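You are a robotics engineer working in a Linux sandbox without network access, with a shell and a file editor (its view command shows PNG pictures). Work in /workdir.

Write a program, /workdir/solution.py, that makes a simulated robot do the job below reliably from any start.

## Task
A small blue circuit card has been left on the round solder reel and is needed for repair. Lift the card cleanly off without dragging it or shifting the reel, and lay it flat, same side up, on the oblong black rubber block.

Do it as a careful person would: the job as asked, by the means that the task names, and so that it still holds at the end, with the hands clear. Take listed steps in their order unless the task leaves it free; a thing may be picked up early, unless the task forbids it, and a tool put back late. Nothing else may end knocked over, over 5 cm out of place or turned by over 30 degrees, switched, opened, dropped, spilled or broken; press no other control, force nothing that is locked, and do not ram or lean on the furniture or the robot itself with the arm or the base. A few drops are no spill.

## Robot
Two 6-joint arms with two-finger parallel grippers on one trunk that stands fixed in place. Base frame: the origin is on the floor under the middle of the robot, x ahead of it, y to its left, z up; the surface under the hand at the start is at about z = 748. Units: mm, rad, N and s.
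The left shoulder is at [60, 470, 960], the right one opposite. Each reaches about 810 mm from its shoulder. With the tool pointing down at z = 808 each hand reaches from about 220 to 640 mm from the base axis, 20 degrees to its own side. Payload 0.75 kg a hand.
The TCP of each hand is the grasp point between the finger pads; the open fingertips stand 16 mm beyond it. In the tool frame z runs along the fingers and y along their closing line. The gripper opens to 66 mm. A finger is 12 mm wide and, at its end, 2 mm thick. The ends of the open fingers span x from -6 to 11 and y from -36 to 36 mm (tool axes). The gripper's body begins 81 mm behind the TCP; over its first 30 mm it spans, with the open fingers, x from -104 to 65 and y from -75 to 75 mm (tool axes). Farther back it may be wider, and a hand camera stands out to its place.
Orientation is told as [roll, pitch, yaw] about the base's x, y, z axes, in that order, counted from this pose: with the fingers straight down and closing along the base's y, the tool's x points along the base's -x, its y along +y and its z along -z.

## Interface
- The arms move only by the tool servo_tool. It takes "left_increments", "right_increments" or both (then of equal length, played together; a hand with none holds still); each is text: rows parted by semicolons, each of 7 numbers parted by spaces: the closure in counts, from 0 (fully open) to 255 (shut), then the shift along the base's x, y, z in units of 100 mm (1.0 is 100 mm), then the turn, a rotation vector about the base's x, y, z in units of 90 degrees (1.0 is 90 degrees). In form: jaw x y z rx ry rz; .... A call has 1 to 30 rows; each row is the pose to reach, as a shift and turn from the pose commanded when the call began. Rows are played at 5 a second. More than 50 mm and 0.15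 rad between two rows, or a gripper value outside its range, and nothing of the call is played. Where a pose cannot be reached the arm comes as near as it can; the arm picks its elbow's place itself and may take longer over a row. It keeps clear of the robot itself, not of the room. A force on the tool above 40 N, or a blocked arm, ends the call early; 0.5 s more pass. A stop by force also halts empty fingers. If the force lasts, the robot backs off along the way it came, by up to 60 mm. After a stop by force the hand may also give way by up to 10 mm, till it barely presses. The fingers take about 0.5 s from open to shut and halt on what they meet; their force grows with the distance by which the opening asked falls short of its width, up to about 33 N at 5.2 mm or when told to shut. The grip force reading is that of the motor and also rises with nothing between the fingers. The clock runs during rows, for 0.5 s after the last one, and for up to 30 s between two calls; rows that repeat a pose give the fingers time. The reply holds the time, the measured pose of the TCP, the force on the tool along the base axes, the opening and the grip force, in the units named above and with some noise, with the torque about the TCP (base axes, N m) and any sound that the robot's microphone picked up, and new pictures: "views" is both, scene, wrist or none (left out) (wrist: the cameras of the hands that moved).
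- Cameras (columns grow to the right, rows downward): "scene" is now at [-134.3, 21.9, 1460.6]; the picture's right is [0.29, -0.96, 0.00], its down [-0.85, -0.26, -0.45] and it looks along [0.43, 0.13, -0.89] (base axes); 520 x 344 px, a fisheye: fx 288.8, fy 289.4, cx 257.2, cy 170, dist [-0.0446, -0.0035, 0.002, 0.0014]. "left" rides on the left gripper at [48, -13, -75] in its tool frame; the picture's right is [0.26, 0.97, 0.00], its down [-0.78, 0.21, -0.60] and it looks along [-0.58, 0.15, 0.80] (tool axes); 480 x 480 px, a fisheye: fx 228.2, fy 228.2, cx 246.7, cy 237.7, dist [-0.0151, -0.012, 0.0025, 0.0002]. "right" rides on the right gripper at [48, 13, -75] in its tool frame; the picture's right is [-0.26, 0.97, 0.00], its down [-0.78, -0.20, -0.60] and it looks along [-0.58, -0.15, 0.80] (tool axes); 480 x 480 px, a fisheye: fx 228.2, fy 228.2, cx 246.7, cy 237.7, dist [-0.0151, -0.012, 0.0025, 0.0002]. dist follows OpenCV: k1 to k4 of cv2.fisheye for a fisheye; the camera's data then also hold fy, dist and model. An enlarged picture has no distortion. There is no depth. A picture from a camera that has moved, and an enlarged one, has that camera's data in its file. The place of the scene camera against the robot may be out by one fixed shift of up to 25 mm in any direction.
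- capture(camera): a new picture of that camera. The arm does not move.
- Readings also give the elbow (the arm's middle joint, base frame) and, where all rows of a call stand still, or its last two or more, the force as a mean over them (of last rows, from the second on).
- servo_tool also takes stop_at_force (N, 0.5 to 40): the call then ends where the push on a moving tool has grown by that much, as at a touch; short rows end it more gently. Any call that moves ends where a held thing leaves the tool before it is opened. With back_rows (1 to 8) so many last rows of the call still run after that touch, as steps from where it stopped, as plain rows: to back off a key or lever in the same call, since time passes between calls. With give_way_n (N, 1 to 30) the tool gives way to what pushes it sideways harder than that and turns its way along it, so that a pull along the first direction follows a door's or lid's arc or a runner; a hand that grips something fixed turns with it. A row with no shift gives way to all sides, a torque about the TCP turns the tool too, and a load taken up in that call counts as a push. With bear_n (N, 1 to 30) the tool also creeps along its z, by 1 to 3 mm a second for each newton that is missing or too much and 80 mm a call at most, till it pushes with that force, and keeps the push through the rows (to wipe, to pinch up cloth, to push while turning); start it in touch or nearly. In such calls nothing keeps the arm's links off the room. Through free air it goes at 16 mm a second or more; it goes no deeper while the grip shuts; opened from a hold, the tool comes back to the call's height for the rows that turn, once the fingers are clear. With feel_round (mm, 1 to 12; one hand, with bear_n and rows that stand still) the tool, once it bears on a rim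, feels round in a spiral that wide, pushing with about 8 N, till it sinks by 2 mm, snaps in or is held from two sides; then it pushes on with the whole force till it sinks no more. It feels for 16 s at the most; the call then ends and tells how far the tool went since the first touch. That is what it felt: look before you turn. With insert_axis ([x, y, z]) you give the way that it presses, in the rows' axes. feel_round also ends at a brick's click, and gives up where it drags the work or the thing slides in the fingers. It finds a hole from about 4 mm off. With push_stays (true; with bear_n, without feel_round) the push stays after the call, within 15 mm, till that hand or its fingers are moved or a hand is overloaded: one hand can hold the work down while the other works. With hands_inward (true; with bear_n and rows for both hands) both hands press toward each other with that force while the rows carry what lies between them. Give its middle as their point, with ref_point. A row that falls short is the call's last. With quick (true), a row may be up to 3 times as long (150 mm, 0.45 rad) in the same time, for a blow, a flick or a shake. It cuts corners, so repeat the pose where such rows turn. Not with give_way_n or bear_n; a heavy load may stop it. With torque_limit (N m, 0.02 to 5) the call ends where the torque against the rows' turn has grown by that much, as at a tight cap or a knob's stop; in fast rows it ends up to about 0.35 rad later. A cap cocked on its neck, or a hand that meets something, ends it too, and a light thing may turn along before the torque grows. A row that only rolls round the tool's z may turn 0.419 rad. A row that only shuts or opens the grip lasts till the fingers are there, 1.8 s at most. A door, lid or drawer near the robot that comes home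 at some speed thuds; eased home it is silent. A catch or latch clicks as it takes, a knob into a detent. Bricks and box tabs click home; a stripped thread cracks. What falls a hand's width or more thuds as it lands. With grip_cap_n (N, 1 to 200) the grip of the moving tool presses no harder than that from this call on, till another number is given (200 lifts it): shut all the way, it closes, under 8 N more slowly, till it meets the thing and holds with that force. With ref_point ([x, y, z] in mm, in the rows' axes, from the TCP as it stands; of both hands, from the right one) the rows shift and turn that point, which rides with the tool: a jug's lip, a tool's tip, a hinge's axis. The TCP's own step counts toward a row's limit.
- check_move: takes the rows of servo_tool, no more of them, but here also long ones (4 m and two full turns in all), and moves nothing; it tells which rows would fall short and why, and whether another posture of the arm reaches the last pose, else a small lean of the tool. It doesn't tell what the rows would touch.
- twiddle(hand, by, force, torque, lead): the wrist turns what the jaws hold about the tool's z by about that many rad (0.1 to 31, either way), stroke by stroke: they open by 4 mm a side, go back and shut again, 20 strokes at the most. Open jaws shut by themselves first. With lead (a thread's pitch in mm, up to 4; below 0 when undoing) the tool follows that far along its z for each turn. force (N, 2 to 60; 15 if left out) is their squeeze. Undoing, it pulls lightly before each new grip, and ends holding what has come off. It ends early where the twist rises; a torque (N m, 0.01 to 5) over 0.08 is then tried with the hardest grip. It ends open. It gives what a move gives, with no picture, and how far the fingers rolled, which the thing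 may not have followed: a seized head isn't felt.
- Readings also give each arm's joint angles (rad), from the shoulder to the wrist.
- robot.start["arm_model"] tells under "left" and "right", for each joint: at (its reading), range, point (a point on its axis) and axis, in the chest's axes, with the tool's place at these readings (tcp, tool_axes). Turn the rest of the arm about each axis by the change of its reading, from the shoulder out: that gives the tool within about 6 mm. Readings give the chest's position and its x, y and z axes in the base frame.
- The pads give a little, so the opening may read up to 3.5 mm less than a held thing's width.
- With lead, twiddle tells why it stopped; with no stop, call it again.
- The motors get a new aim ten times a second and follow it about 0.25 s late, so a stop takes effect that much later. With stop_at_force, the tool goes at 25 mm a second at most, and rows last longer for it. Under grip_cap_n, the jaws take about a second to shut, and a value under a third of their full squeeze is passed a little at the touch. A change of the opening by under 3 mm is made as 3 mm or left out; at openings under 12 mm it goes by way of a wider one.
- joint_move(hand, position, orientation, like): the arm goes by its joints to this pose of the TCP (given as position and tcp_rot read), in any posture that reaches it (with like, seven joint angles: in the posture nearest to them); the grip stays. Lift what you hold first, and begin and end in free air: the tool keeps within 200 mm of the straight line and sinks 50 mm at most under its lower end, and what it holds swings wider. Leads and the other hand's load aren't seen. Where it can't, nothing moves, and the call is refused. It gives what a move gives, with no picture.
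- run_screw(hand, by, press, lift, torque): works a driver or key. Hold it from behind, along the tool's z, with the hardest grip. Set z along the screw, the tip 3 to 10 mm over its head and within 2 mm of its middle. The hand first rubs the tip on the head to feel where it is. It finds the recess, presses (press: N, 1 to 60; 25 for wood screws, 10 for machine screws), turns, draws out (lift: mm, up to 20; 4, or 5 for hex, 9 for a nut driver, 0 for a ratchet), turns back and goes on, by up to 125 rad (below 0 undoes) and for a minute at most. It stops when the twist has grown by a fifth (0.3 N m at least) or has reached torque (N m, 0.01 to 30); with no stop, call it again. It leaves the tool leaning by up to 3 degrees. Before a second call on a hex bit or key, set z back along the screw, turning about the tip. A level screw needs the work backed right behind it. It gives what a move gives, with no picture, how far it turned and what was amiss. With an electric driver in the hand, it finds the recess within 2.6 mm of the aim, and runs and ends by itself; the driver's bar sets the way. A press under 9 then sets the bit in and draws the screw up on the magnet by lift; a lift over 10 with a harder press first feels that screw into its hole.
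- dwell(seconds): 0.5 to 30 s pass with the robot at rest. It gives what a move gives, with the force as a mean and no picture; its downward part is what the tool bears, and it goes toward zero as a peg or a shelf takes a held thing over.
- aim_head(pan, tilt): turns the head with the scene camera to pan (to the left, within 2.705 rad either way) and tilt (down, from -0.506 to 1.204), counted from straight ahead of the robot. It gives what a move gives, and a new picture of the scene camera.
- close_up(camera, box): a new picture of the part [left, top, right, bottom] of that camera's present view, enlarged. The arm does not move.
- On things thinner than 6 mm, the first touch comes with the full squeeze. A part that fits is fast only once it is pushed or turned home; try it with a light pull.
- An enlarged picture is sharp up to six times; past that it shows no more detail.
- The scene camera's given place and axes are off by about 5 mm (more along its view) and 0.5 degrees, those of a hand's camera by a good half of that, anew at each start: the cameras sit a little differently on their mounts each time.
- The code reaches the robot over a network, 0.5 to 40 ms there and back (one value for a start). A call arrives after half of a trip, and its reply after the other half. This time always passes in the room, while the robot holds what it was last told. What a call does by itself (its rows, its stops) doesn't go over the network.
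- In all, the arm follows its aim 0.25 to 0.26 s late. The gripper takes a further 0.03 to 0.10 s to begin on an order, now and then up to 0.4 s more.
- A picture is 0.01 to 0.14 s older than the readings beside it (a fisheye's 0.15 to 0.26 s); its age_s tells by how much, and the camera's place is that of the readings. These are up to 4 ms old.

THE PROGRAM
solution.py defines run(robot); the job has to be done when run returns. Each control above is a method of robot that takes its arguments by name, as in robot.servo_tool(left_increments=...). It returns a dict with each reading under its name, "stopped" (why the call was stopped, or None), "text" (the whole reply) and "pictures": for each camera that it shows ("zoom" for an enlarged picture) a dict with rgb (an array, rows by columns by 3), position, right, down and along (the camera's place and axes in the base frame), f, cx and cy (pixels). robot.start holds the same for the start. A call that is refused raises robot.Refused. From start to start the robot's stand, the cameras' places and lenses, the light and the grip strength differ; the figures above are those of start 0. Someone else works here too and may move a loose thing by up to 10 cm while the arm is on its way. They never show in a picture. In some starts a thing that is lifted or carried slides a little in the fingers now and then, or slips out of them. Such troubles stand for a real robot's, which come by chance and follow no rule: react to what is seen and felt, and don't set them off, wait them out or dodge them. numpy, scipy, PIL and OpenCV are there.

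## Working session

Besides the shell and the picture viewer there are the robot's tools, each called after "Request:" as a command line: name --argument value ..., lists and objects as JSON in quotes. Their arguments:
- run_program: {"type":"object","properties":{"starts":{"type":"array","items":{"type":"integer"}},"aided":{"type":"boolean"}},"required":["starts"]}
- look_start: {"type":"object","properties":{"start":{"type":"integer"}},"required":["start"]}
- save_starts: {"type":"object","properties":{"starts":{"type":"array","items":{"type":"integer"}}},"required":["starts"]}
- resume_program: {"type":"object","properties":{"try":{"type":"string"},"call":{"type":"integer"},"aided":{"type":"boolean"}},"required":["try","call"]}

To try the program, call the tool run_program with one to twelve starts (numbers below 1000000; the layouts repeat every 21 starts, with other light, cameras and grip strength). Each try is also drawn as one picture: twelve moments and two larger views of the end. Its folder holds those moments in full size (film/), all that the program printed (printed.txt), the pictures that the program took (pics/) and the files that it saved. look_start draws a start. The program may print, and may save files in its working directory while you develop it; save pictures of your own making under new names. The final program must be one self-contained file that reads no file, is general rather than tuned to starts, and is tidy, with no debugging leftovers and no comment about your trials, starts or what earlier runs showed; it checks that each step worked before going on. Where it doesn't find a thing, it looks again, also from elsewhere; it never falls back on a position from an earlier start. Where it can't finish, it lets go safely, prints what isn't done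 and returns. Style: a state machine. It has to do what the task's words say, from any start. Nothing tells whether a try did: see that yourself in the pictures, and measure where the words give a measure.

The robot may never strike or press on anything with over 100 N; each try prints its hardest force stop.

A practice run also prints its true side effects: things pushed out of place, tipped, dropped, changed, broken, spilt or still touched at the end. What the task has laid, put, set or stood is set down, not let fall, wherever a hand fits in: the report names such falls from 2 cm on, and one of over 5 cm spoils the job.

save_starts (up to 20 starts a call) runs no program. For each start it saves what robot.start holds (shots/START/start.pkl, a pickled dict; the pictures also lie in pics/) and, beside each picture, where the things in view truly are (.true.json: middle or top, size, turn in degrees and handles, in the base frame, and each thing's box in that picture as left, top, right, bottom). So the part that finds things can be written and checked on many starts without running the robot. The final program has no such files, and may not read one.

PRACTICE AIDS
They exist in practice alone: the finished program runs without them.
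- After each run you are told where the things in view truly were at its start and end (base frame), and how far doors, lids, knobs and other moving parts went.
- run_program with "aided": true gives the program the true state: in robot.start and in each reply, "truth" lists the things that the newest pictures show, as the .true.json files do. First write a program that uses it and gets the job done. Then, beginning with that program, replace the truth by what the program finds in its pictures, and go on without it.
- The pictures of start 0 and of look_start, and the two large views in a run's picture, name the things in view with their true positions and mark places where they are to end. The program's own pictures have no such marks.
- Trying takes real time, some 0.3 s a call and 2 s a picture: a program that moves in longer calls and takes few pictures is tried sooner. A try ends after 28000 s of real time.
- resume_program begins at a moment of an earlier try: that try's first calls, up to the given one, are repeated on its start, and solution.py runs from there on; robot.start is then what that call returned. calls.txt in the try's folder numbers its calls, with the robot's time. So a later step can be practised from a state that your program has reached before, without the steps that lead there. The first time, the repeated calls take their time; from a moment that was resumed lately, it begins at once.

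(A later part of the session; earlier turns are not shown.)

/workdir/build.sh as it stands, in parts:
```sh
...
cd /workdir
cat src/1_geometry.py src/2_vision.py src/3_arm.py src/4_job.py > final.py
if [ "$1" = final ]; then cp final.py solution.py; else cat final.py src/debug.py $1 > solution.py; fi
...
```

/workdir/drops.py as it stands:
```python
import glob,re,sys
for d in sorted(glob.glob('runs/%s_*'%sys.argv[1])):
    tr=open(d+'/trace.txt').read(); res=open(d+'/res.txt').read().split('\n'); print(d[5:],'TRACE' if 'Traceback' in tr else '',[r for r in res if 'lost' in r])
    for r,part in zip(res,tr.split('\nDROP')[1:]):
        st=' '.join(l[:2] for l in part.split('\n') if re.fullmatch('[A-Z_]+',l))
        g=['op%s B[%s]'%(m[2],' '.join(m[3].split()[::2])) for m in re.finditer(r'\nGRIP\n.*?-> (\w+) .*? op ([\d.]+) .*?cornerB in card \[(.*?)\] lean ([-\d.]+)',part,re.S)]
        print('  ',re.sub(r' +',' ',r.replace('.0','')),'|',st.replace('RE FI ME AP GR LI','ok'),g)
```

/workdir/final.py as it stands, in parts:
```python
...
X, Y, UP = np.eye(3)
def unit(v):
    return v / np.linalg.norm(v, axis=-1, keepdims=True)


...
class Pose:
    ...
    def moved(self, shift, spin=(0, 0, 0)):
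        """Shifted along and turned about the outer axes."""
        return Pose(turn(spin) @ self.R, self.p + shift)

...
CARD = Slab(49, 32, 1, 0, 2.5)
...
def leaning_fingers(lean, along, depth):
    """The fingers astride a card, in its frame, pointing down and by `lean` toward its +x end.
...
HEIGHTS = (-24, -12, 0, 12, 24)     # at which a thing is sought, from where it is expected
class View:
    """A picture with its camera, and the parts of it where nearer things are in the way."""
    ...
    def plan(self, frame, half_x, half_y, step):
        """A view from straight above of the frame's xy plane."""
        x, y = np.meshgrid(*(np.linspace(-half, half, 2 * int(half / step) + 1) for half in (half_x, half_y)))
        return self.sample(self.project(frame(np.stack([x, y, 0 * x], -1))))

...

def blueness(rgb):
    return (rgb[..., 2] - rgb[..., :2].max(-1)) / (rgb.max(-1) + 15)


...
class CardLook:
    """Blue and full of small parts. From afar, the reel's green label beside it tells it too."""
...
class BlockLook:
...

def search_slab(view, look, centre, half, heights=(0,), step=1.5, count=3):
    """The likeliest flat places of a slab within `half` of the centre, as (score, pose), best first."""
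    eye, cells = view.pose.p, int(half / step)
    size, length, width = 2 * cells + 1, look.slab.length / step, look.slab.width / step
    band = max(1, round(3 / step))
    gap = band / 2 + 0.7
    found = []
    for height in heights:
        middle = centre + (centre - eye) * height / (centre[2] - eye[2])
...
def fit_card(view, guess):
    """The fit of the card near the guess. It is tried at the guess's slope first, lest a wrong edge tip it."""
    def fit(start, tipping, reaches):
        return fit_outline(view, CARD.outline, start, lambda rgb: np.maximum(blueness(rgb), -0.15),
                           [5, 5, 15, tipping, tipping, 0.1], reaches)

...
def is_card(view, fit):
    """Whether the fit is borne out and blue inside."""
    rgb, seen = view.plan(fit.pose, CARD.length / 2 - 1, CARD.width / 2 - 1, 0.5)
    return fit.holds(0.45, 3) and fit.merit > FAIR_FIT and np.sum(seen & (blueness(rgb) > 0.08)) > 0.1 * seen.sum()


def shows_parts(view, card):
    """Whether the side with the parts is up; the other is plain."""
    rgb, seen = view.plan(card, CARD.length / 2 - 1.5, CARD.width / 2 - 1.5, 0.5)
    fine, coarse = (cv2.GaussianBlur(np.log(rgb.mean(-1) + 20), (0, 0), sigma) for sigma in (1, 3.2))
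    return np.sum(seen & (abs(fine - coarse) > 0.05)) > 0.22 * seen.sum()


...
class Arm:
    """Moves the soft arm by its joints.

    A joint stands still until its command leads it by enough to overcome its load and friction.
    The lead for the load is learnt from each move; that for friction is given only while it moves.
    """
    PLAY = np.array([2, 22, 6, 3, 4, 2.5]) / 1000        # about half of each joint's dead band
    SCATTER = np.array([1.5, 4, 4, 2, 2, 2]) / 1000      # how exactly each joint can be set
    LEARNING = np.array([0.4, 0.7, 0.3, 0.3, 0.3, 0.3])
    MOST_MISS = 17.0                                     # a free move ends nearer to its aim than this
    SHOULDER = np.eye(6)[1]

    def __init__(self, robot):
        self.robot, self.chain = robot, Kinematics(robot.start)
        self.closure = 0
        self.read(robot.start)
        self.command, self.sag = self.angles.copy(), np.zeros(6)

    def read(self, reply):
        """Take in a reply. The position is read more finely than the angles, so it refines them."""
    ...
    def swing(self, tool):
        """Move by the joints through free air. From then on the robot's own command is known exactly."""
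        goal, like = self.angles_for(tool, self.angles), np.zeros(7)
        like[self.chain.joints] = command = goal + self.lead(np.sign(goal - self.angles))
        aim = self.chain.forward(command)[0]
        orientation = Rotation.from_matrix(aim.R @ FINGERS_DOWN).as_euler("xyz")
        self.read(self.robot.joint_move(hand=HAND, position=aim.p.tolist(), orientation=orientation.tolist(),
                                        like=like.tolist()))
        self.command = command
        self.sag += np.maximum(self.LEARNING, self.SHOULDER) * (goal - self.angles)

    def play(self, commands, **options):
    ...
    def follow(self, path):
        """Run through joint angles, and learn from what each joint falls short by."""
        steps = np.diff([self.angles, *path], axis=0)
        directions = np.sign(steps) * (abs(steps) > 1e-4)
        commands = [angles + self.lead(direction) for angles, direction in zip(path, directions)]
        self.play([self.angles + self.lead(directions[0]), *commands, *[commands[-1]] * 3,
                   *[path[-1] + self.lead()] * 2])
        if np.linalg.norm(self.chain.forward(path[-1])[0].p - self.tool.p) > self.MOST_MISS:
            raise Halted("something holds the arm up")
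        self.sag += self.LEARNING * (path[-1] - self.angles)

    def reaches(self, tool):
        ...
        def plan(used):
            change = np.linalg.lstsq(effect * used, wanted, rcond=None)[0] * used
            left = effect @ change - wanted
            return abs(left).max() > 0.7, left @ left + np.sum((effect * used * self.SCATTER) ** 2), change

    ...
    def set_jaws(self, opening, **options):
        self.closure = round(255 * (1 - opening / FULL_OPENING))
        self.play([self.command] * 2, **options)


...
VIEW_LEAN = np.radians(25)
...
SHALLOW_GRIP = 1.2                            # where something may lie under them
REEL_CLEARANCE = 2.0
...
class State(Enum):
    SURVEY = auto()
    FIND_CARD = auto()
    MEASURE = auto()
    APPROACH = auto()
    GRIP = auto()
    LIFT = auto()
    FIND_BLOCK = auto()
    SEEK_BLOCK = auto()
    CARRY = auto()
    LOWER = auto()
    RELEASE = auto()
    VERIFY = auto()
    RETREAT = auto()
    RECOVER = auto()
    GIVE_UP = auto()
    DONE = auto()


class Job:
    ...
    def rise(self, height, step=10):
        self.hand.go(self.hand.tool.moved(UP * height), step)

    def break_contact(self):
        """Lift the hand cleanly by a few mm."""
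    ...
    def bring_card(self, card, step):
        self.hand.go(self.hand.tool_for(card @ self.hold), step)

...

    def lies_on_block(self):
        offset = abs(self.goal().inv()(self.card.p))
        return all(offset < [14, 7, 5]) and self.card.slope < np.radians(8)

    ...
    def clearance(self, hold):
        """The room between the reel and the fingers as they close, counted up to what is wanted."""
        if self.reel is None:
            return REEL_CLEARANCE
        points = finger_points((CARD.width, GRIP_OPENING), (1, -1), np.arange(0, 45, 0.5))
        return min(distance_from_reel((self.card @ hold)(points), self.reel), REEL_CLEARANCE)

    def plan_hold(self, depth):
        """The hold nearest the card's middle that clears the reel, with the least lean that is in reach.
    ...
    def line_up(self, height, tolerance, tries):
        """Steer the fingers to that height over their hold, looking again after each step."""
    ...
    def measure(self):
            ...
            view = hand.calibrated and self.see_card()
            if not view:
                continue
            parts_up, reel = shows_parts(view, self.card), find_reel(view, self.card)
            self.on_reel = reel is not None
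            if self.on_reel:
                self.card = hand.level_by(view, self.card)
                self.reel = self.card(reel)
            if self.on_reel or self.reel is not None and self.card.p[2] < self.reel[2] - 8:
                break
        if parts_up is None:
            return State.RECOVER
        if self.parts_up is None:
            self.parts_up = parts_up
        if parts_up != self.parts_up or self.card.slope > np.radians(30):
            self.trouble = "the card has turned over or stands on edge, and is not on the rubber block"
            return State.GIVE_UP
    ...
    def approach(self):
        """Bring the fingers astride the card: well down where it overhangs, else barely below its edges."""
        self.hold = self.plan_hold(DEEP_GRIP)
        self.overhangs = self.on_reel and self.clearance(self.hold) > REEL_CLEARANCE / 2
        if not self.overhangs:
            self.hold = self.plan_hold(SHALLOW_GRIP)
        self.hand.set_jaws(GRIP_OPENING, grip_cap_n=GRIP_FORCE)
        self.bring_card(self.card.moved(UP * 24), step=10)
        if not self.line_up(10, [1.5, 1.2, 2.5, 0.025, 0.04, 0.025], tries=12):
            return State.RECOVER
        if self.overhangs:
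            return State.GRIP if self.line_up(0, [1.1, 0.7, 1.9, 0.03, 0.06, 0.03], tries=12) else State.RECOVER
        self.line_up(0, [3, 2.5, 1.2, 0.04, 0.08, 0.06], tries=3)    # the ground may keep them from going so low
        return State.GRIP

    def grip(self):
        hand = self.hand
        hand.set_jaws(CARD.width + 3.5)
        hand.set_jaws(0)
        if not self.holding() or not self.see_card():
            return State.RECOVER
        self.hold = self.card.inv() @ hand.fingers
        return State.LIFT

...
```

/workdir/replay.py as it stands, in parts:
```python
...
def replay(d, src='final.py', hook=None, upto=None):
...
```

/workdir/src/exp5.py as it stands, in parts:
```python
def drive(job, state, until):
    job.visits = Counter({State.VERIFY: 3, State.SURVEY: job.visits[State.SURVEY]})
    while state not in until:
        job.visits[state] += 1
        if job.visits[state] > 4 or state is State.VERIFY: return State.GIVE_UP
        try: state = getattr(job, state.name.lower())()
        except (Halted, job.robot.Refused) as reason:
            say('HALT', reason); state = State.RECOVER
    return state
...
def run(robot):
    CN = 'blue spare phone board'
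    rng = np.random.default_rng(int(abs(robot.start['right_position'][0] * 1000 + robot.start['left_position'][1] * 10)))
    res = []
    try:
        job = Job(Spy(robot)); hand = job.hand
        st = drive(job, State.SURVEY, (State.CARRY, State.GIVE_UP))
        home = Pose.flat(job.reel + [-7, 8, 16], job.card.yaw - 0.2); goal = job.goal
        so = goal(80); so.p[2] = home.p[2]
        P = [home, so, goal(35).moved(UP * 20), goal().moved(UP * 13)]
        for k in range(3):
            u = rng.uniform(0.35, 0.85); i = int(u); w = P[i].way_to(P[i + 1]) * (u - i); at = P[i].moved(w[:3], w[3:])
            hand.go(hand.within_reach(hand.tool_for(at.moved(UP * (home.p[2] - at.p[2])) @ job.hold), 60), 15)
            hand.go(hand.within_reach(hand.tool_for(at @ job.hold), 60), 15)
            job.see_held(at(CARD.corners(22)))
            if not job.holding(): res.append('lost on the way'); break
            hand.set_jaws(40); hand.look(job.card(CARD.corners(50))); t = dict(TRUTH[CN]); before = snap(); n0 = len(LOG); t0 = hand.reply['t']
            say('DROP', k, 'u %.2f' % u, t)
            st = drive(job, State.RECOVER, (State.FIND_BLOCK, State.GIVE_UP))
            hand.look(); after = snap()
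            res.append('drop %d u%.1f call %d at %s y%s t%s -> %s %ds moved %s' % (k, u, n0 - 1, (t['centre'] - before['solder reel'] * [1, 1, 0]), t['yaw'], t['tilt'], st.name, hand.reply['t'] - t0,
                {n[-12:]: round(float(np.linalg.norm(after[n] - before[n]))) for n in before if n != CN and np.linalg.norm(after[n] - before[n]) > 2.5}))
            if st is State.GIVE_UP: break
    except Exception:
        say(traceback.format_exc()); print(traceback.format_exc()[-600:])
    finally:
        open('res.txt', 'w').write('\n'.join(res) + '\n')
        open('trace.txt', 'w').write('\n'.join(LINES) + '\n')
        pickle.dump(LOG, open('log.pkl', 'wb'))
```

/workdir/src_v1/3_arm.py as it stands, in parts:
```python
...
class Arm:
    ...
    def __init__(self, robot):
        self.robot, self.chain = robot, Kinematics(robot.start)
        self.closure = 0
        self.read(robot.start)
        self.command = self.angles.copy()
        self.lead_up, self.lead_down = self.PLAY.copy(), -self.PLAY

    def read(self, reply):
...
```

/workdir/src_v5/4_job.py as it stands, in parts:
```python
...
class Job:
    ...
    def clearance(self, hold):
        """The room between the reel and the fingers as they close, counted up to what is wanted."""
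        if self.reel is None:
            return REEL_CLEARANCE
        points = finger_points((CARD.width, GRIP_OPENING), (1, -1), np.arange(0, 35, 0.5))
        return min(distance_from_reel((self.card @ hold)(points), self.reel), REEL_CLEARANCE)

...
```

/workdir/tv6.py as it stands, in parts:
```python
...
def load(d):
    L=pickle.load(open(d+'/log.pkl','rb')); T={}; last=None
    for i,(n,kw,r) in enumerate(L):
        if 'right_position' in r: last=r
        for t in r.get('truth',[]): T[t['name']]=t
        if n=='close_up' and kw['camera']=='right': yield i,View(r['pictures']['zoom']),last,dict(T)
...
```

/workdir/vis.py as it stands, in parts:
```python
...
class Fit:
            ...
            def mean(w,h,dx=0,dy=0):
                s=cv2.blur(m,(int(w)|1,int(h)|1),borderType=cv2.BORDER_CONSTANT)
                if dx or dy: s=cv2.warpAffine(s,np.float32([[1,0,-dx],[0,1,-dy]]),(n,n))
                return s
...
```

```bash
cd /workdir && cp src/4_job.py v/4_job_cramped.py && cp src_v5/4_job.py src/4_job.py && python3 - <<'E'
p='src/4_job.py'; s=open(p).read()
s=s.replace("np.arange(0, 35, 0.5))","np.arange(0, 45, 0.5))")
s=s.replace("    APPROACH = auto()\n","    APPROACH = auto()\n    PULL_CLEAR = auto()\n")
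s=s.replace('''    def lies_on_block(self):
''','''    def lies_below_reel(self):
        return self.reel is not None and self.card.p[2] < self.reel[2] - 8

    def lies_on_block(self):
''')
s=s.replace("if self.on_reel or self.reel is not None and self.card.p[2] < self.reel[2] - 8:","if self.on_reel or self.lies_below_reel():")
s=s.replace('''            self.hold = self.plan_hold(SHALLOW_GRIP)
''','''            self.hold = self.plan_hold(SHALLOW_GRIP)
        if self.lies_below_reel() and self.clearance(self.hold) < REEL_CLEARANCE:
            return State.PULL_CLEAR
''')
s=s.replace('''    def grip(self):
''','''    def pull_clear(self):
        """A fallen card leaves no room for a finger beside the reel: slide it away under the fingertips."""
        away = unit((self.card.p - self.reel) * [1, 1, 0])
        self.hold = leaning_fingers(VIEW_LEAN, 0, -CARD.thickness).moved(self.card.R.T @ away * 6)
        self.hand.set_jaws(4)
        self.bring_card(self.card.moved(UP * 24), step=10)
        if self.line_up(9, [3, 2.5, 2.5, 0.1, 0.1, 0.1], tries=5):
            self.bring_card(self.card.moved(-UP * 2), step=3)
            self.bring_card(self.card.moved(away * 18 - UP * 2), step=4)
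            self.break_contact()
            self.rise(15)
        return State.RECOVER

    def grip(self):
''')
open(p,'w').write(s)
p='src/3_arm.py'; s=open(p).read()
s=s.replace('''    MOST_MISS = 17.0 ''','''    MOST_LEARNT = 0.015                                  # since the last swing; more would come of pressing
    MOST_MISS = 17.0 ''')
s=s.replace('''        self.command, self.sag = self.angles.copy(), np.zeros(6)
''','''        self.command = self.angles.copy()
        self.sag = self.free_sag = np.zeros(6)
''')
s=s.replace('''        self.sag += np.maximum(self.LEARNING, self.SHOULDER) * (goal - self.angles)
''','''        self.sag = self.free_sag = self.sag + np.maximum(self.LEARNING, self.SHOULDER) * (goal - self.angles)
''')
s=s.replace('''        self.sag += self.LEARNING * (path[-1] - self.angles)
''','''        self.sag = np.clip(self.sag + self.LEARNING * (path[-1] - self.angles),
                           self.free_sag - self.MOST_LEARNT, self.free_sag + self.MOST_LEARNT)
''')
open(p,'w').write(s)
E
sed -i 's/rng.uniform(0.35, 0.85)/rng.uniform(0.41, 0.58)/' src/exp5.py; sed -i 's/job.visits\[state\] > 4 or/job.visits[state] > 6 or/' src/exp5.py; ./build.sh src/exp5.py; awk 'length>120' final.py
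```

```text
1273 solution.py
```

Request:
run_program --starts '[3,7,5]' --aided true

```text
start 3: the program ran to its end; ended at 189 s after 127 calls; force stops 0; side effects: none; picture: runs/029_start3/film.png
truly, at the start (base frame, mm): blue spare phone board middle [480.0, -16.0, 788.0], turned -92.0 degrees; black hard rubber block middle [385.0, 75.0, 766.0], turned -80.0 degrees; solder reel middle [487.0, -24.0, 775.0], turned -90.0 degrees; zoom knob middle [395.0, 265.0, 947.0], turned to 60.0 degrees (shut 0.0, open 240.0); microscope head middle [426.0, 260.0, 939.0], slid to -0.3 (shut -20.0, open 30.0); ring lamp dial middle [378.0, 267.0, 866.0], turned to 0.0 degrees (shut 0.0, open 180.0); hot-air gun middle [428.0, 139.0, 789.0], turned -61.0 degrees; focus knob middle [565.0, 241.0, 863.0], turned to -3.2 degrees (shut -200.0, open 300.0); steel tweezers leaf middle [373.0, -45.0, 767.0], turned to -0.0 degrees (shut 0.0, open 4.0); lid middle [426.0, 327.0, 787.0], turned -90.0 degrees; steel tweezers middle [380.0, -36.0, 767.0], turned 77.0 degrees; white coded backlight module middle [409.0, 298.0, 761.0], turned -98.0 degrees; red silicone mat middle [450.0, 52.0, 761.0], turned -90.0 degrees; small phone display middle [394.0, -128.0, 761.0], turned -136.0 degrees; phone board middle [421.0, 14.0, 764.0], turned -89.0 degrees; narrow charging board middle [405.0, -76.0, 762.0], turned -171.0 degrees
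truly, at the end (base frame, mm): blue spare phone board middle [445.0, -11.0, 765.0], turned -87.0 degrees; black hard rubber block middle [385.0, 75.0, 766.0], turned -80.0 degrees; solder reel middle [487.0, -24.0, 775.0], turned -90.0 degrees; phone board middle [421.0, 14.0, 764.0], turned -89.0 degrees; burnt charging port middle [408.0, 24.0, 765.0], turned -89.0 degrees; small shield can middle [435.0, -66.0, 761.0], turned -90.0 degrees; scrap microphone board middle [451.0, -78.0, 763.0], turned -162.0 degrees; steel tweezers middle [380.0, -36.0, 767.0], turned 77.0 degrees; red silicone mat middle [450.0, 52.0, 761.0], turned -90.0 degrees; steel tweezers leaf middle [373.0, -45.0, 767.0], turned to -0.0 degrees (shut 0.0, open 4.0); narrow charging board middle [405.0, -76.0, 762.0], turned -171.0 degrees; green wiping cloth middle [475.0, -94.0, 764.0], its own corners [[436.0, -66.0, 762.0], [437.0, -124.0, 763.0], [511.0, -120.0, 768.0], [514.0, -68.0, 768.0]], 93% lying open; cream paper strip middle [421.0, -104.0, 760.0], its own corners [[408.0, -99.0, 760.0], [408.0, -109.0, 760.0], [434.0, -109.0, 760.0], [434.0, -99.0, 760.0]], 100% lying open; paper scrap middle [449.0, -128.0, 760.0], its own corners [[433.0, -117.0, 760.0], [431.0, -134.0, 760.0], [465.0, -138.0, 760.0], [467.0, -121.0, 760.0]], 100% lying open; stubby blue screwdriver middle [565.0, -30.0, 764.0], turned 37.0 degrees; small phone display middle [394.0, -128.0, 761.0], turned -136.0 degrees
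truly, parts that move: zoom knob turns from 0 (shut) to 240 (open) degrees: 60 at the start, 60 to 60 on the way, 60 at the end; microscope head slides from -20 (shut) to 30 (open) mm: -0.3 at the start, -0.3 to -0.3 on the way, -0.3 at the end; ring lamp dial turns from 0 (shut) to 180 (open) degrees: 0 at the start, 0 to 0 on the way, 0 at the end; focus knob turns from -200 (shut) to 300 (open) degrees: -3.2 at the start, -3.2 to -3.2 on the way, -3.2 at the end; steel tweezers leaf turns from 0 (shut) to 4 (open) degrees: -0 at the start, -0 to -0 on the way, -0 at the end; syringe plunger slides from 0 (shut) to 45 (open) mm: 0 at the start, 0 to 0 on the way, 0 at the end

start 7: the program ran to its end; ended at 267 s after 163 calls; force stops 0; side effects: none; picture: runs/029_start7/film.png
truly, at the start (base frame, mm): blue spare phone board middle [430.0, 34.0, 788.0], turned -92.0 degrees; black hard rubber block middle [335.0, 125.0, 766.0], turned -80.0 degrees; solder reel middle [437.0, 26.0, 775.0], turned -90.0 degrees; zoom knob middle [345.0, 315.0, 947.0], turned to 60.0 degrees (shut 0.0, open 240.0); microscope head middle [376.0, 310.0, 939.0], slid to -0.3 (shut -20.0, open 30.0); ring lamp dial middle [328.0, 317.0, 866.0], turned to 0.0 degrees (shut 0.0, open 180.0); focus knob middle [515.0, 291.0, 863.0], turned to -3.2 degrees (shut -200.0, open 300.0); steel tweezers leaf middle [323.0, 5.0, 767.0], turned to -0.0 degrees (shut 0.0, open 4.0); steel tweezers middle [330.0, 14.0, 767.0], turned 77.0 degrees; microscope middle [425.0, 399.0, 895.0], turned -98.0 degrees; narrow charging board middle [355.0, -26.0, 762.0], turned -171.0 degrees; small phone display middle [344.0, -78.0, 761.0], turned -136.0 degrees; gold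 screwdriver middle [373.0, -89.0, 767.0], turned -9.0 degrees; syringe plunger middle [400.0, -98.0, 780.0], slid to 0.0 (shut 0.0, open 45.0); cream paper strip middle [371.0, -54.0, 760.0], its own corners [[358.0, -49.0, 760.0], [358.0, -59.0, 760.0], [384.0, -59.0, 760.0], [384.0, -49.0, 760.0]], 100% lying open; small shield can middle [385.0, -15.0, 761.0], turned -90.0 degrees
truly, at the end (base frame, mm): blue spare phone board middle [380.0, 60.0, 766.0], turned -91.0 degrees; black hard rubber block middle [333.0, 128.0, 766.0], turned -80.0 degrees; solder reel middle [431.0, 32.0, 775.0], turned -90.0 degrees; phone board middle [363.0, 67.0, 764.0], turned -91.0 degrees; burnt charging port middle [350.0, 77.0, 765.0], turned -91.0 degrees; red silicone mat middle [400.0, 102.0, 761.0], turned -90.0 degrees; steel tweezers middle [330.0, 14.0, 767.0], turned 77.0 degrees; steel tweezers leaf middle [323.0, 6.0, 767.0], turned to -0.0 degrees (shut 0.0, open 4.0); small shield can middle [385.0, -15.0, 761.0], turned -90.0 degrees; narrow charging board middle [355.0, -26.0, 762.0], turned -171.0 degrees; scrap microphone board middle [401.0, -28.0, 763.0], turned -162.0 degrees; cream paper strip middle [371.0, -54.0, 760.0], its own corners [[358.0, -49.0, 760.0], [358.0, -59.0, 760.0], [384.0, -59.0, 760.0], [384.0, -49.0, 760.0]], 100% lying open; green wiping cloth middle [425.0, -44.0, 764.0], its own corners [[386.0, -16.0, 762.0], [387.0, -74.0, 763.0], [461.0, -70.0, 768.0], [464.0, -18.0, 768.0]], 93% lying open; small phone display middle [344.0, -78.0, 761.0], turned -136.0 degrees; hot-air gun middle [379.0, 189.0, 789.0], turned -60.0 degrees; paper scrap middle [399.0, -78.0, 760.0], its own corners [[383.0, -67.0, 760.0], [381.0, -84.0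, 760.0], [415.0, -88.0, 760.0], [417.0, -71.0, 760.0]], 100% lying open
truly, parts that move: zoom knob turns from 0 (shut) to 240 (open) degrees: 60 at the start, 60 to 60 on the way, 60 at the end; microscope head slides from -20 (shut) to 30 (open) mm: -0.3 at the start, -0.3 to -0.3 on the way, -0.3 at the end; ring lamp dial turns from 0 (shut) to 180 (open) degrees: 0 at the start, 0 to 0 on the way, 0 at the end; focus knob turns from -200 (shut) to 300 (open) degrees: -3.2 at the start, -3.2 to -3.2 on the way, -3.2 at the end; steel tweezers leaf turns from 0 (shut) to 4 (open) degrees: -0 at the start, -0 to -0 on the way, -0 at the end; syringe plunger slides from 0 (shut) to 45 (open) mm: 0 at the start, 0 to 0 on the way, 0 at the end

start 5: the program ran to its end; ended at 240 s after 159 calls; force stops 0; side effects: none; picture: runs/029_start5/film.png
truly, at the start (base frame, mm): blue spare phone board middle [430.0, -16.0, 788.0], turned -92.0 degrees; black hard rubber block middle [335.0, 75.0, 766.0], turned -80.0 degrees; solder reel middle [437.0, -24.0, 775.0], turned -90.0 degrees; zoom knob middle [345.0, 265.0, 947.0], turned to 60.0 degrees (shut 0.0, open 240.0); microscope head middle [376.0, 260.0, 939.0], slid to -0.3 (shut -20.0, open 30.0); ring lamp dial middle [328.0, 267.0, 866.0], turned to 0.0 degrees (shut 0.0, open 180.0); focus knob middle [515.0, 241.0, 863.0], turned to -3.2 degrees (shut -200.0, open 300.0); hot-air gun middle [378.0, 139.0, 789.0], turned -61.0 degrees; microscope middle [425.0, 349.0, 895.0], turned -98.0 degrees; lid middle [376.0, 327.0, 787.0], turned -90.0 degrees; green tip cleaner tin middle [376.0, 327.0, 781.0], turned -90.0 degrees; white coded backlight module middle [359.0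, 298.0, 761.0], turned -98.0 degrees; red test probe middle [322.0, 373.0, 779.0], turned -111.0 degrees; white cable offcut middle [286.0, 373.0, 778.0]; steel tweezers leaf middle [323.0, -45.0, 767.0], turned to -0.0 degrees (shut 0.0, open 4.0); steel tweezers middle [330.0, -36.0, 767.0], turned 77.0 degrees
truly, at the end (base frame, mm): blue spare phone board middle [387.0, -9.0, 765.0], turned -86.0 degrees; black hard rubber block middle [334.0, 77.0, 766.0], turned -80.0 degrees; solder reel middle [435.0, -22.0, 775.0], turned -90.0 degrees; phone board middle [367.0, 16.0, 764.0], turned -90.0 degrees; burnt charging port middle [355.0, 26.0, 765.0], turned -90.0 degrees; steel tweezers middle [330.0, -36.0, 767.0], turned 77.0 degrees; steel tweezers leaf middle [323.0, -45.0, 767.0], turned to -0.0 degrees (shut 0.0, open 4.0); small shield can middle [385.0, -65.0, 761.0], turned -90.0 degrees; red silicone mat middle [400.0, 52.0, 761.0], turned -90.0 degrees; narrow charging board middle [355.0, -76.0, 762.0], turned -171.0 degrees; scrap microphone board middle [401.0, -78.0, 763.0], turned -162.0 degrees; cream paper strip middle [371.0, -104.0, 760.0], its own corners [[358.0, -99.0, 760.0], [358.0, -109.0, 760.0], [384.0, -109.0, 760.0], [384.0, -99.0, 760.0]], 100% lying open; green wiping cloth middle [425.0, -94.0, 764.0], its own corners [[386.0, -66.0, 762.0], [387.0, -124.0, 763.0], [461.0, -120.0, 768.0], [464.0, -68.0, 768.0]], 93% lying open; small phone display middle [347.0, -127.0, 761.0], turned -136.0 degrees; paper scrap middle [399.0, -128.0, 760.0], its own corners [[383.0, -117.0, 760.0], [381.0, -134.0, 760.0], [415.0, -138.0, 760.0], [417.0, -121.0, 760.0]], 100% lying open; gold screwdriver middle [374.0, -146.0, 767.0], turned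 -34.0 degrees
truly, parts that move: zoom knob turns from 0 (shut) to 240 (open) degrees: 60 at the start, 60 to 60 on the way, 60 at the end; microscope head slides from -20 (shut) to 30 (open) mm: -0.3 at the start, -0.3 to -0.3 on the way, -0.3 at the end; ring lamp dial turns from 0 (shut) to 180 (open) degrees: 0 at the start, 0 to 0 on the way, 0 at the end; focus knob turns from -200 (shut) to 300 (open) degrees: -3.2 at the start, -3.2 to -3.2 on the way, -3.2 at the end; steel tweezers leaf turns from 0 (shut) to 4 (open) degrees: -0 at the start, -0 to -0 on the way, -0 at the end; syringe plunger slides from 0 (shut) to 45 (open) mm: 0 at the start, 0 to 0 on the way, 0 at the end
```

```bash
cd /workdir && python3 drops.py 029
```

```text
029_start3  []
   drop 0 u0.5 call 42 at [-42 13 765] y-87 t3 -> GIVE_UP 141s moved {} | RE FI ME AP PU RE FI ME AP PU RE FI ME AP PU RE FI ME AP PU RE FI ME AP PU RE FI ME AP PU []
029_start5  []
   drop 0 u0.5 call 36 at [-45 13 765] y-86 t3 -> GIVE_UP 197s moved {'solder reel': 3, 'hone display': 3, ' screwdriver': 7, 'phone board': 4, 'harging port': 4} | RE FI ME AP PU RE FI ME AP PU RE FI ME AP GR RE FI ME AP PU RE FI ME AP PU RE FI ME AP PU ['op12.2 B[-0.8 -1.1]']
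029_start7  []
   drop 0 u0.4 call 38 at [-44 13 765] y-87 t3 -> GIVE_UP 222s moved {'rubber block': 4, 'solder reel': 8, 'phone board': 9, 'harging port': 9} | RE FI ME AP PU RE FI ME AP PU RE FI ME AP PU RE FI ME AP PU RE FI ME AP PU RE FI ME AP PU []
```

```bash
cd /workdir && python3 - <<'E'
import pickle,numpy as np
L=pickle.load(open('runs/029_start5/log.pkl','rb')); last={}
for i,(n,k,r) in enumerate(L):
    for t in r.get('truth',[]):
        if t['name'] in ('gold screwdriver','flux syringe','small phone display','red silicone mat'):
            v=(tuple(t['centre']),t.get('yaw'))
            if t['name'] in last and np.abs(np.subtract(v[0],last[t['name']][1][0])).max()>=2: print(i,n,t['name'],last[t['name']],v,t.get('size'),t.get('foot_top_z'))
            last[t['name']]=(i,v)
E
grep -n -A14 "^APPROACH" runs/029_start5/trace.txt | sed 's/dq \[[^]]*\] err \[[^]]*\] sag \[[^]]*\]//; s/q \[[^]]*\]//; s/blac \[.*//; s/block \[[^]]*\] y[-0-9.]* s[0-9.]*//' | cut -c1-190 | sed -n 46,75p
```

```text
98 servo_tool small phone display (97, ((344.0, -128.0, 761.0), -136.0)) ((347.0, -128.0, 761.0), -136.0) [35.0, 44.0, 2.0] [760.0, 762.0]
98 servo_tool gold screwdriver (97, ((374.0, -139.0, 767.0), -10.0)) ((374.0, -146.0, 767.0), -34.0) [86.0, 14.0, 14.0] [756.0, 777.0]
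88-   75 t=103.0 want [ 2.0  2.4 10.0] got [0.6 2.2 4.6]  op 4.1
89-   76 t=105.1 want [ 0.0 -0.0 15.0] got [-0.3 -0.3 14.3]  op 4.1
--
103:APPROACH
104-   87 t=122.6 jaws 42 moved [0.3 0.5 0.4] d op 42.4 blue [390.0, -9.0, 765.0] y-86.0 t3 sold [436.0, -23.0, 775.0] y-90.0 t0 
105-   88 t=124.9 want [  9.0 -10.7 -23.0] got [  9.0 -10.9 -22.6]  op 42.4
106-   90 t=127.8 want [ -1.4   1.4 -16.5] got [ -2.0   1.3 -16.1]  op 42.4
107-   93 t=130.9 want [ -0.2   0.2 -12.0] got [  1.0   0.8 -11.8]  op 42.4
108-      nudge [-1.0 -0.4 -1.2] [-0.4  0.1  0.1] shares [ 0.1  0.5 -1.0  0.1  0.0  0.0] blue [390.0, -9.0, 765.0] y-86.0 t3 sold [436.0, -23.0, 775.0] y-90.0 t0 
109-   95 t=133.2 want [-1.3 -0.6 -1.0] got [-1.4 -0.8 -0.7]  op 42.4
110-  -> GRIP card [ 348.4 -125.4  771.7] y132.6 s2.4   op 42.4 0.0 | blue [390.0, -9.0, 765.0] y-86.0 t3 sold [436.0, -23.0, 775.0] y-90.0 t0 
111-     cornerB in card [-1.0  0.2 -1.9] lean 17.1 yaxis [-0.1 -0.1] card in block [-207.3   17.1    5.3]
112-GRIP
113-   97 t=134.7 jaws 36 moved [-0.1  0.7  0.1] d op 36.2 blue [390.0, -9.0, 765.0] y-86.0 t3 sold [436.0, -23.0, 775.0] y-90.0 t0 
114-   98 t=137.2 jaws 0 moved [ 0.4 -0.1  0.7] d op 12.2 blue [390.0, -9.0, 765.0] y-86.0 t3 sold [436.0, -23.0, 775.0] y-90.0 t0 
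115-  -> RECOVER card [ 348.4 -125.4  771.7] y132.6 s2.4   op 12.2 7.8 | blue [390.0, -9.0, 765.0] y-86.0 t3 sold [436.0, -23.0, 775.0] y-90.0 t0 
116-     cornerB in card [-0.8 -0.4 -1.1] lean 17.2 yaxis [0.2 0.1] card in block [-207.3   17.1    5.3]
117-RECOVER
--
129:APPROACH
130-  -> PULL_CLEAR card [392.0  -5.8 768.5] y92.2 s3.4   op 65.9 0.0 | blue [390.0, -9.0, 765.0] y-86.0 t3 sold [436.0, -23.0, 775.0] y-90.0 t0 
131-     cornerB in card [20.5  1.9 43.5] lean 21.9 yaxis [ 0.2 -1.3] card in block [-92.3 -42.3  -1.7]
132-PULL_CLEAR
133-   110 t=156.9 jaws 4 moved [0.4 0.3 0.2] d op 4.1 blue [390.0, -9.0, 765.0] y-86.0 t3 sold [436.0, -23.0, 775.0] y-90.0 t0 
134-   111 t=159.3 want [ -2.9 -17.1 -21.0] got [ -1.9 -18.1 -22.5]  op 4.1
135-   113 t=161.7 want [ -0.8  -1.8 -13.9] got [ -0.9  -1.5 -14.2]  op 4.1
136-   115 t=164.3 want [  0.7  -1.4 -10.9] got [ 0.4 -0.1 -9.2]  op 4.1
137-   116 t=167.0 want [-16.7   4.7  -1.7] got [-15.5   5.8   0.8]  op 4.1
138-   117 t=169.4 want [ 2.0  2.3 10.0] got [2.1 1.8 8.5]  op 4.1
139-   118 t=171.5 want [ 0.0 -0.0 15.0] got [-0.3  0.8 15.7]  op 4.1
```

```bash
cd /workdir && sed -n 88,104p runs/029_start5/trace.txt | sed 's/dq \[[^]]*\] err \[[^]]*\] sag \[[^]]*\]//; s/q \[[^]]*\]//; s/blac \[.*//' | cut -c1-200; cat shot.py; python3 - <<'E'
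import pickle
L=pickle.load(open('runs/029_start5/log.pkl','rb'))
print([(i,L[i][0],list(L[i][2].get('pictures',{}))) for i in range(76,90)])
E
```

```text
   75 t=103.0 want [ 2.0  2.4 10.0] got [0.6 2.2 4.6]  op 4.1
   76 t=105.1 want [ 0.0 -0.0 15.0] got [-0.3 -0.3 14.3]  op 4.1
  -> RECOVER card [395.4 -12.2 767.4] y91.3 s3.0 block [335.8  82.2 766.3] y98.2 s0.0  op 4.1 0.0 | blue [390.0, -9.0, 765.0] y-86.0 t3 sold [436.0, -23.0, 775.0] y-90.0 t0 
RECOVER
   77 t=106.2 jaws 42 moved [-0.2  0.3  0.2] d op 42.1 blue [390.0, -9.0, 765.0] y-86.0 t3 sold [436.0, -23.0, 775.0] y-90.0 t0 
   78 t=109.0 want [ 0.0 -0.0 40.0] got [-0.9  0.4 40.6]  op 42.1
   79 t=110.1 jaws 66 moved [ 0.3 -0.7 -0.2] d op 65.9 blue [390.0, -9.0, 765.0] y-86.0 t3 sold [436.0, -23.0, 775.0] y-90.0 t0 
  -> FIND_CARD card [395.4 -12.2 767.4] y91.3 s3.0 block [335.8  82.2 766.3] y98.2 s0.0  op 65.9 0.0 | blue [390.0, -9.0, 765.0] y-86.0 t3 sold [436.0, -23.0, 775.0] y-90.0 t0 
FIND_CARD
   80 t=111.4 swing [374.5 -18.8 989.0] sag [ -1 -22  -6  -1   1   2]
  -> MEASURE card [ 344.1 -127.2  777.8] y133.1 s0.7 block [335.8  82.2 766.3] y98.2 s0.0  op 65.9 0.0 | blue [390.0, -9.0, 765.0] y-86.0 t3 sold [436.0, -23.0, 775.0] y-90.0 t0 
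MEASURE
   82 t=115.7 want [-39.9 -98.5 -97.5] got [-40.4 -99.3 -99.8]  op 65.9
   84 t=118.8 want [  8.2   0.8 -52.5] got [  9.1  -0.3 -52.8]  op 65.9
  -> APPROACH card [ 351.0 -127.0  776.6] y132.5 s2.5 block [335.8  82.2 766.3] y98.2 s0.0  op 65.9 0.0 | blue [390.0, -9.0, 765.0] y-86.0 t3 sold [436.0, -23.0, 775.0] y-90.0 t0 
APPROACH
   87 t=122.6 jaws 42 moved [0.3 0.5 0.4] d op 42.4 blue [390.0, -9.0, 765.0] y-86.0 t3 sold [436.0, -23.0, 775.0] y-90.0 t0 
import pickle,sys,cv2,numpy as np
ims=[]; size=int(sys.argv[1]); cols=int(sys.argv[2])
for a in sys.argv[3:]:
    d,i=a.split(':'); L=pickle.load(open('runs/'+d+'/log.pkl','rb'))
    for i in i.split(','):
        j=int(i)
        while not L[j][2].get('pictures'): j+=1
        im=list(L[j][2]['pictures'].values())[0]['rgb'][...,::-1]; s=size/max(im.shape[:2]); im=cv2.resize(im,None,fx=s,fy=s,interpolation=cv2.INTER_AREA if s<1 else cv2.INTER_CUBIC)
        c=np.zeros((size,size,3),np.uint8); c[:im.shape[0],:im.shape[1]]=im[:size,:size]; cv2.putText(c,'%s:%d'%(d,j),(3,14),0,0.45,(0,255,255),1); ims.append(c)
while len(ims)%cols: ims.append(np.zeros_like(ims[0]))
cv2.imwrite('v/a.png',np.vstack([np.hstack(ims[i:i+cols]) for i in range(0,len(ims),cols)]))
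[(76, 'servo_tool', []), (77, 'servo_tool', []), (78, 'servo_tool', []), (79, 'servo_tool', []), (80, 'joint_move', []), (81, 'close_up', ['zoom']), (82, 'servo_tool', []), (83, 'close_up', ['zoom']), (84, 'servo_tool', []), (85, 'close_up', ['zoom']), (86, 'capture', ['right']), (87, 'servo_tool', []), (88, 'servo_tool', []), (89, 'close_up', ['zoom'])]
```

```bash
cd /workdir && python3 shot.py 450 3 029_start5:81,83,85
```

```text
(no output)
```

View /workdir/v/a.png

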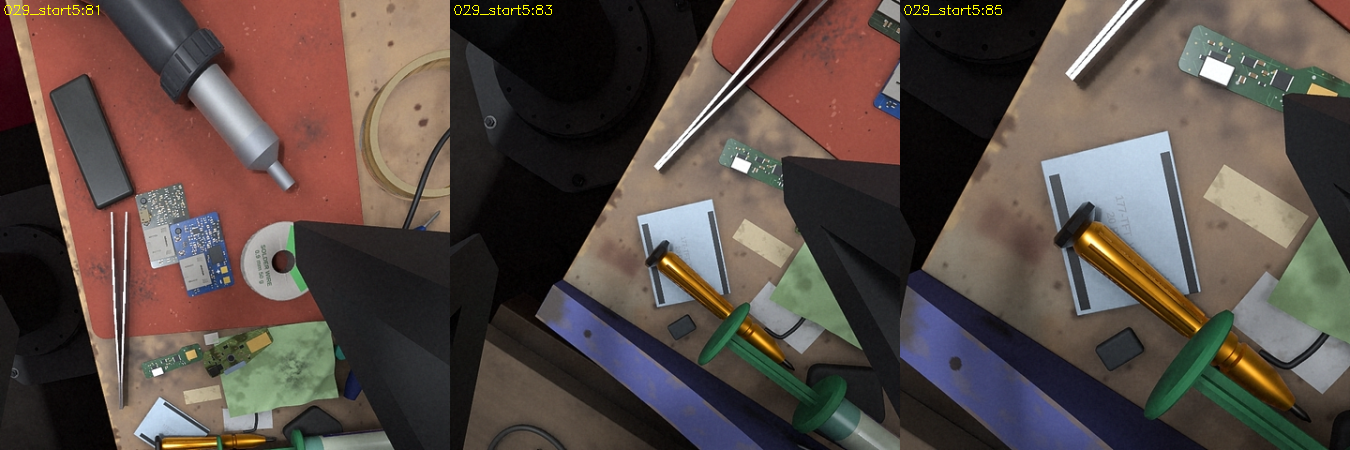

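```bash
cd /workdir && cat ev2.py; cat > r5.py <<'E'
import numpy as np
from replay import replay
np.set_printoptions(suppress=True, linewidth=200, precision=2)
def hook(G,r):
    f=G['is_card']
    def g(view,fit):
        res=f(view,fit)
        if 78<r.i<90:
            rgb,seen=view.plan(fit.pose,23.5,15,0.5); b=G['blueness'](rgb)[seen]
            print(r.i,res,fit.pose.p,'merit %.2f'%fit.merit,fit.in_view,fit.agreeing,'seen %.2f'%seen.mean(),'blue pct',np.percentile(b,[25,50,75,90]) if len(b) else '', G['shows_parts'](view,fit.pose))
        return res
    G['is_card']=g
    s=G['search_slab']
    def s2(*a,**k):
        res=s(*a,**k)
        if 78<r.i<90: print(r.i,type(a[1]).__name__,[(round(x,2),p.p) for x,p in res])
        return res
    G['search_slab']=s2
replay('029_start5','final.py',hook,upto=88)
E
python3 r5.py
```

```text
exec(open('ev.py').read().split("def groups")[0])
import multiprocessing as mp,time
Gs=pickle.load(open('groups.pkl','rb'))
def one(k):
    g=Gs[k]; v=mk(g); t=time.time()
    c=find_card(v,G(g).p,120) if g['kind']=='far' else find_card(v,G(g).p,50,G(g))
    return None if c is None else (c.R,c.p), time.time()-t, None if c is None else fit_card(v,c).share
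if __name__=='__main__':
    with mp.Pool(2) as P: res=P.map(one,range(len(Gs)),8)
    pickle.dump(res,open('res2.pkl','wb')); last=None; diffs=[]
    for k,(g,(c,t,sh)) in enumerate(zip(Gs,res)):
        old=g['old'] and Pose(*g['old']); c=c and Pose(*c)
        if old and c:
            w=old.way_to(c.facing(old.R[:,0])); d=(np.linalg.norm(w[:3]),np.degrees(np.linalg.norm(w[3:])))
            diffs.append(d)
            if d[0]<(3 if g['kind']=='far' else 1.2) and d[1]<(4 if g['kind']=='far' else 2.5): continue
        if not old and not c: continue
        n=[ncc(face(mk(g),x),g['tpl']) if x else -1 for x in (old,c)]
        if g['run']=='020_start1' and g['i']>180: continue
        print(k,g['run'],g['i'],g['kind'],'ncc %.2f -> %.2f'%tuple(n),'slope',*['%.0f'%np.degrees(x.slope) if x else '-' for x in (old,c)],g.get('truth',{}).get('tilt'),'share',sh and round(sh,2),'t%.1f'%t)
    print(np.percentile(diffs,[50,90],axis=0).round(3).tolist(), np.mean([r[1] for r in res]))
CARRY was halted: something holds the arm up
```

```bash
cd /workdir && cat ev.py | head -40; cat > r5.py <<'E'
import numpy as np,pickle
exec(open('final.py').read())
np.set_printoptions(suppress=True, linewidth=200, precision=2)
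L=pickle.load(open('runs/029_start5/log.pkl','rb'))
for i,c,half in ((81,[395,-12,775],120),(83,[344,-127,778],80),(85,[350,-127,777],50)):
    view=View(L[i][2]['pictures']['zoom'])
    for score,place in search_slab(view,CardLook(0.3),np.array(c,float),half,HEIGHTS):
        fit=fit_card(view,place)
        rgb,seen=view.plan(fit.pose,23.5,15,0.5); b=blueness(rgb)[seen]
        print(i,'score %.2f'%score,place.p,'%.0f'%np.degrees(place.yaw),is_card(view,fit),fit.pose.p,'merit %.2f slope %.1f'%(fit.merit,np.degrees(fit.pose.slope)),fit.in_view,fit.agreeing,'seen %.2f'%seen.mean(),'blue',np.percentile(b,[25,50,75,90]) if len(b) else '', shows_parts(view,fit.pose))
E
python3 r5.py
```

```text
exec(open('fv.py').read())
import collections
def face(view,card):
    rgb,seen=view.plan(card,23,14.5,0.5); L=np.log(rgb.mean(-1)+20)
    return (cv2.GaussianBlur(L,(0,0),1)-cv2.GaussianBlur(L,(0,0),4)),seen
def ncc(a,b):
    best=-1
    for (A,s) in (a,(a[0][::-1,::-1],a[1][::-1,::-1])):
        m=s&b[1]
        if m.sum()>100: best=max(best,np.corrcoef(A[m],b[0][m])[0,1])
    return best
def groups():
    out=[]
    for name in ('fits021.pkl','fits020.pkl'):
        F=pickle.load(open(name,'rb')); by=collections.OrderedDict(); tpl={}
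        for e in F: by.setdefault((e['run'],e['i']),[]).append(e)
        for (run,i),es in by.items():
            if run not in tpl and 'line_up' in es[0]['stack'] and es[-1]['res']: tpl[run]=face(mk(es[-1]),RES(es[-1]))
        for (run,i),es in by.items():
            st=[s for s in es[0]['stack'] if s not in('<genexpr>','g')]
            out.append(dict(es[0],old=RES(es[-1]),tpl=tpl[run],kind='far' if st[0]=='find_card' else 'held' if st[0]=='see_held' else 'near',st=st[:2]))
    return out
if __name__=='__main__':
    Gs=groups(); pickle.dump([dict(g,old=None if g['old'] is None else (g['old'].R,g['old'].p)) for g in Gs],open('groups.pkl','wb'))
    for kind in ('far','near','held'):
        q=[(ncc(face(mk(g),g['old']),g['tpl']) if g['old'] else -1) for g in Gs if g['kind']==kind]
        print(kind,len(q),'none',sum(x==-1 for x in q),np.histogram(q,np.arange(-.1,1.01,.1))[0])
    for g in Gs:
        n=ncc(face(mk(g),g['old']),g['tpl']) if g['old'] else -1
        if n<0.5 and g['run']!='021_start46': print(g['run'],g['i'],g['kind'],g['st'],'%.2f'%n,'' if not g['old'] else '%.0f'%np.degrees(g['old'].slope),g.get('truth',{}).get('tilt'))
81 score 1.35 [393.14  -1.44 787.  ] 90 True [393.2   -0.93 777.07] merit 0.70 slope 9.6 [28. 28. 45. 45.] [28. 28. 17. 39.] seen 1.00 blue [0.01 0.13 0.24 0.3 ] True
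81 score 0.98 [384.44  13.22 763.  ] 174 False [383.73  11.91 778.7 ] merit 0.29 slope 39.2 [28. 28. 45. 45.] [28. 11. 16. 27.] seen 1.00 blue [-0.01  0.11  0.21  0.26] True
81 score 0.61 [417.12  -9.76 799.  ] 174 False [419.09  -8.42 797.6 ] merit 0.20 slope 1.2 [28. 28. 45. 45.] [10.  4. 10.  7.] seen 1.00 blue [-0.3  -0.03 -0.01  0.24] True
83 score 0.70 [ 349.38 -121.75  802.  ] 138 True [ 349.51 -122.71  777.2 ] merit 0.70 slope 0.2 [28. 28. 45. 45.] [28.  0. 39. 36.] seen 1.00 blue [-0.22  0.08  0.08  0.09] True
83 score 0.70 [ 356.63 -152.7   802.  ] 90 False [ 354.68 -156.46  788.35] merit 0.31 slope 1.1 [28. 28. 45. 45.] [15. 28.  1.  2.] seen 1.00 blue [-0.19  0.13  0.33  0.35] True
83 score 0.59 [ 394.21 -162.99  802.  ] 42 False [ 396.08 -165.49  791.55] merit 0.07 slope 0.8 [28. 28. 45. 31.] [1. 4. 3. 2.] seen 1.00 blue [-0.09  0.28  0.34  0.35] True
85 score 0.71 [ 351.76 -125.04  789.  ] 138 True [ 350.07 -124.6   775.98] merit 0.65 slope 0.5 [28. 28. 45. 45.] [28.  0. 36. 31.] seen 1.00 blue [-0.23  0.07  0.08  0.09] True
85 score 0.68 [ 366.72 -162.24  777.  ] 48 False [ 362.97 -163.81  786.47] merit 0.11 slope 0.6 [28. 17. 45.  3.] [0. 3. 8. 0.] seen 0.85 blue [-0.18  0.29  0.34  0.36] True
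85 score 0.54 [ 347.28 -156.28  801.  ] 36 False [ 346.36 -158.28  795.57] merit 0.09 slope 1.8 [28. 28. 45. 45.] [5. 6. 2. 2.] seen 1.00 blue [-0.15  0.29  0.34  0.36] True
```

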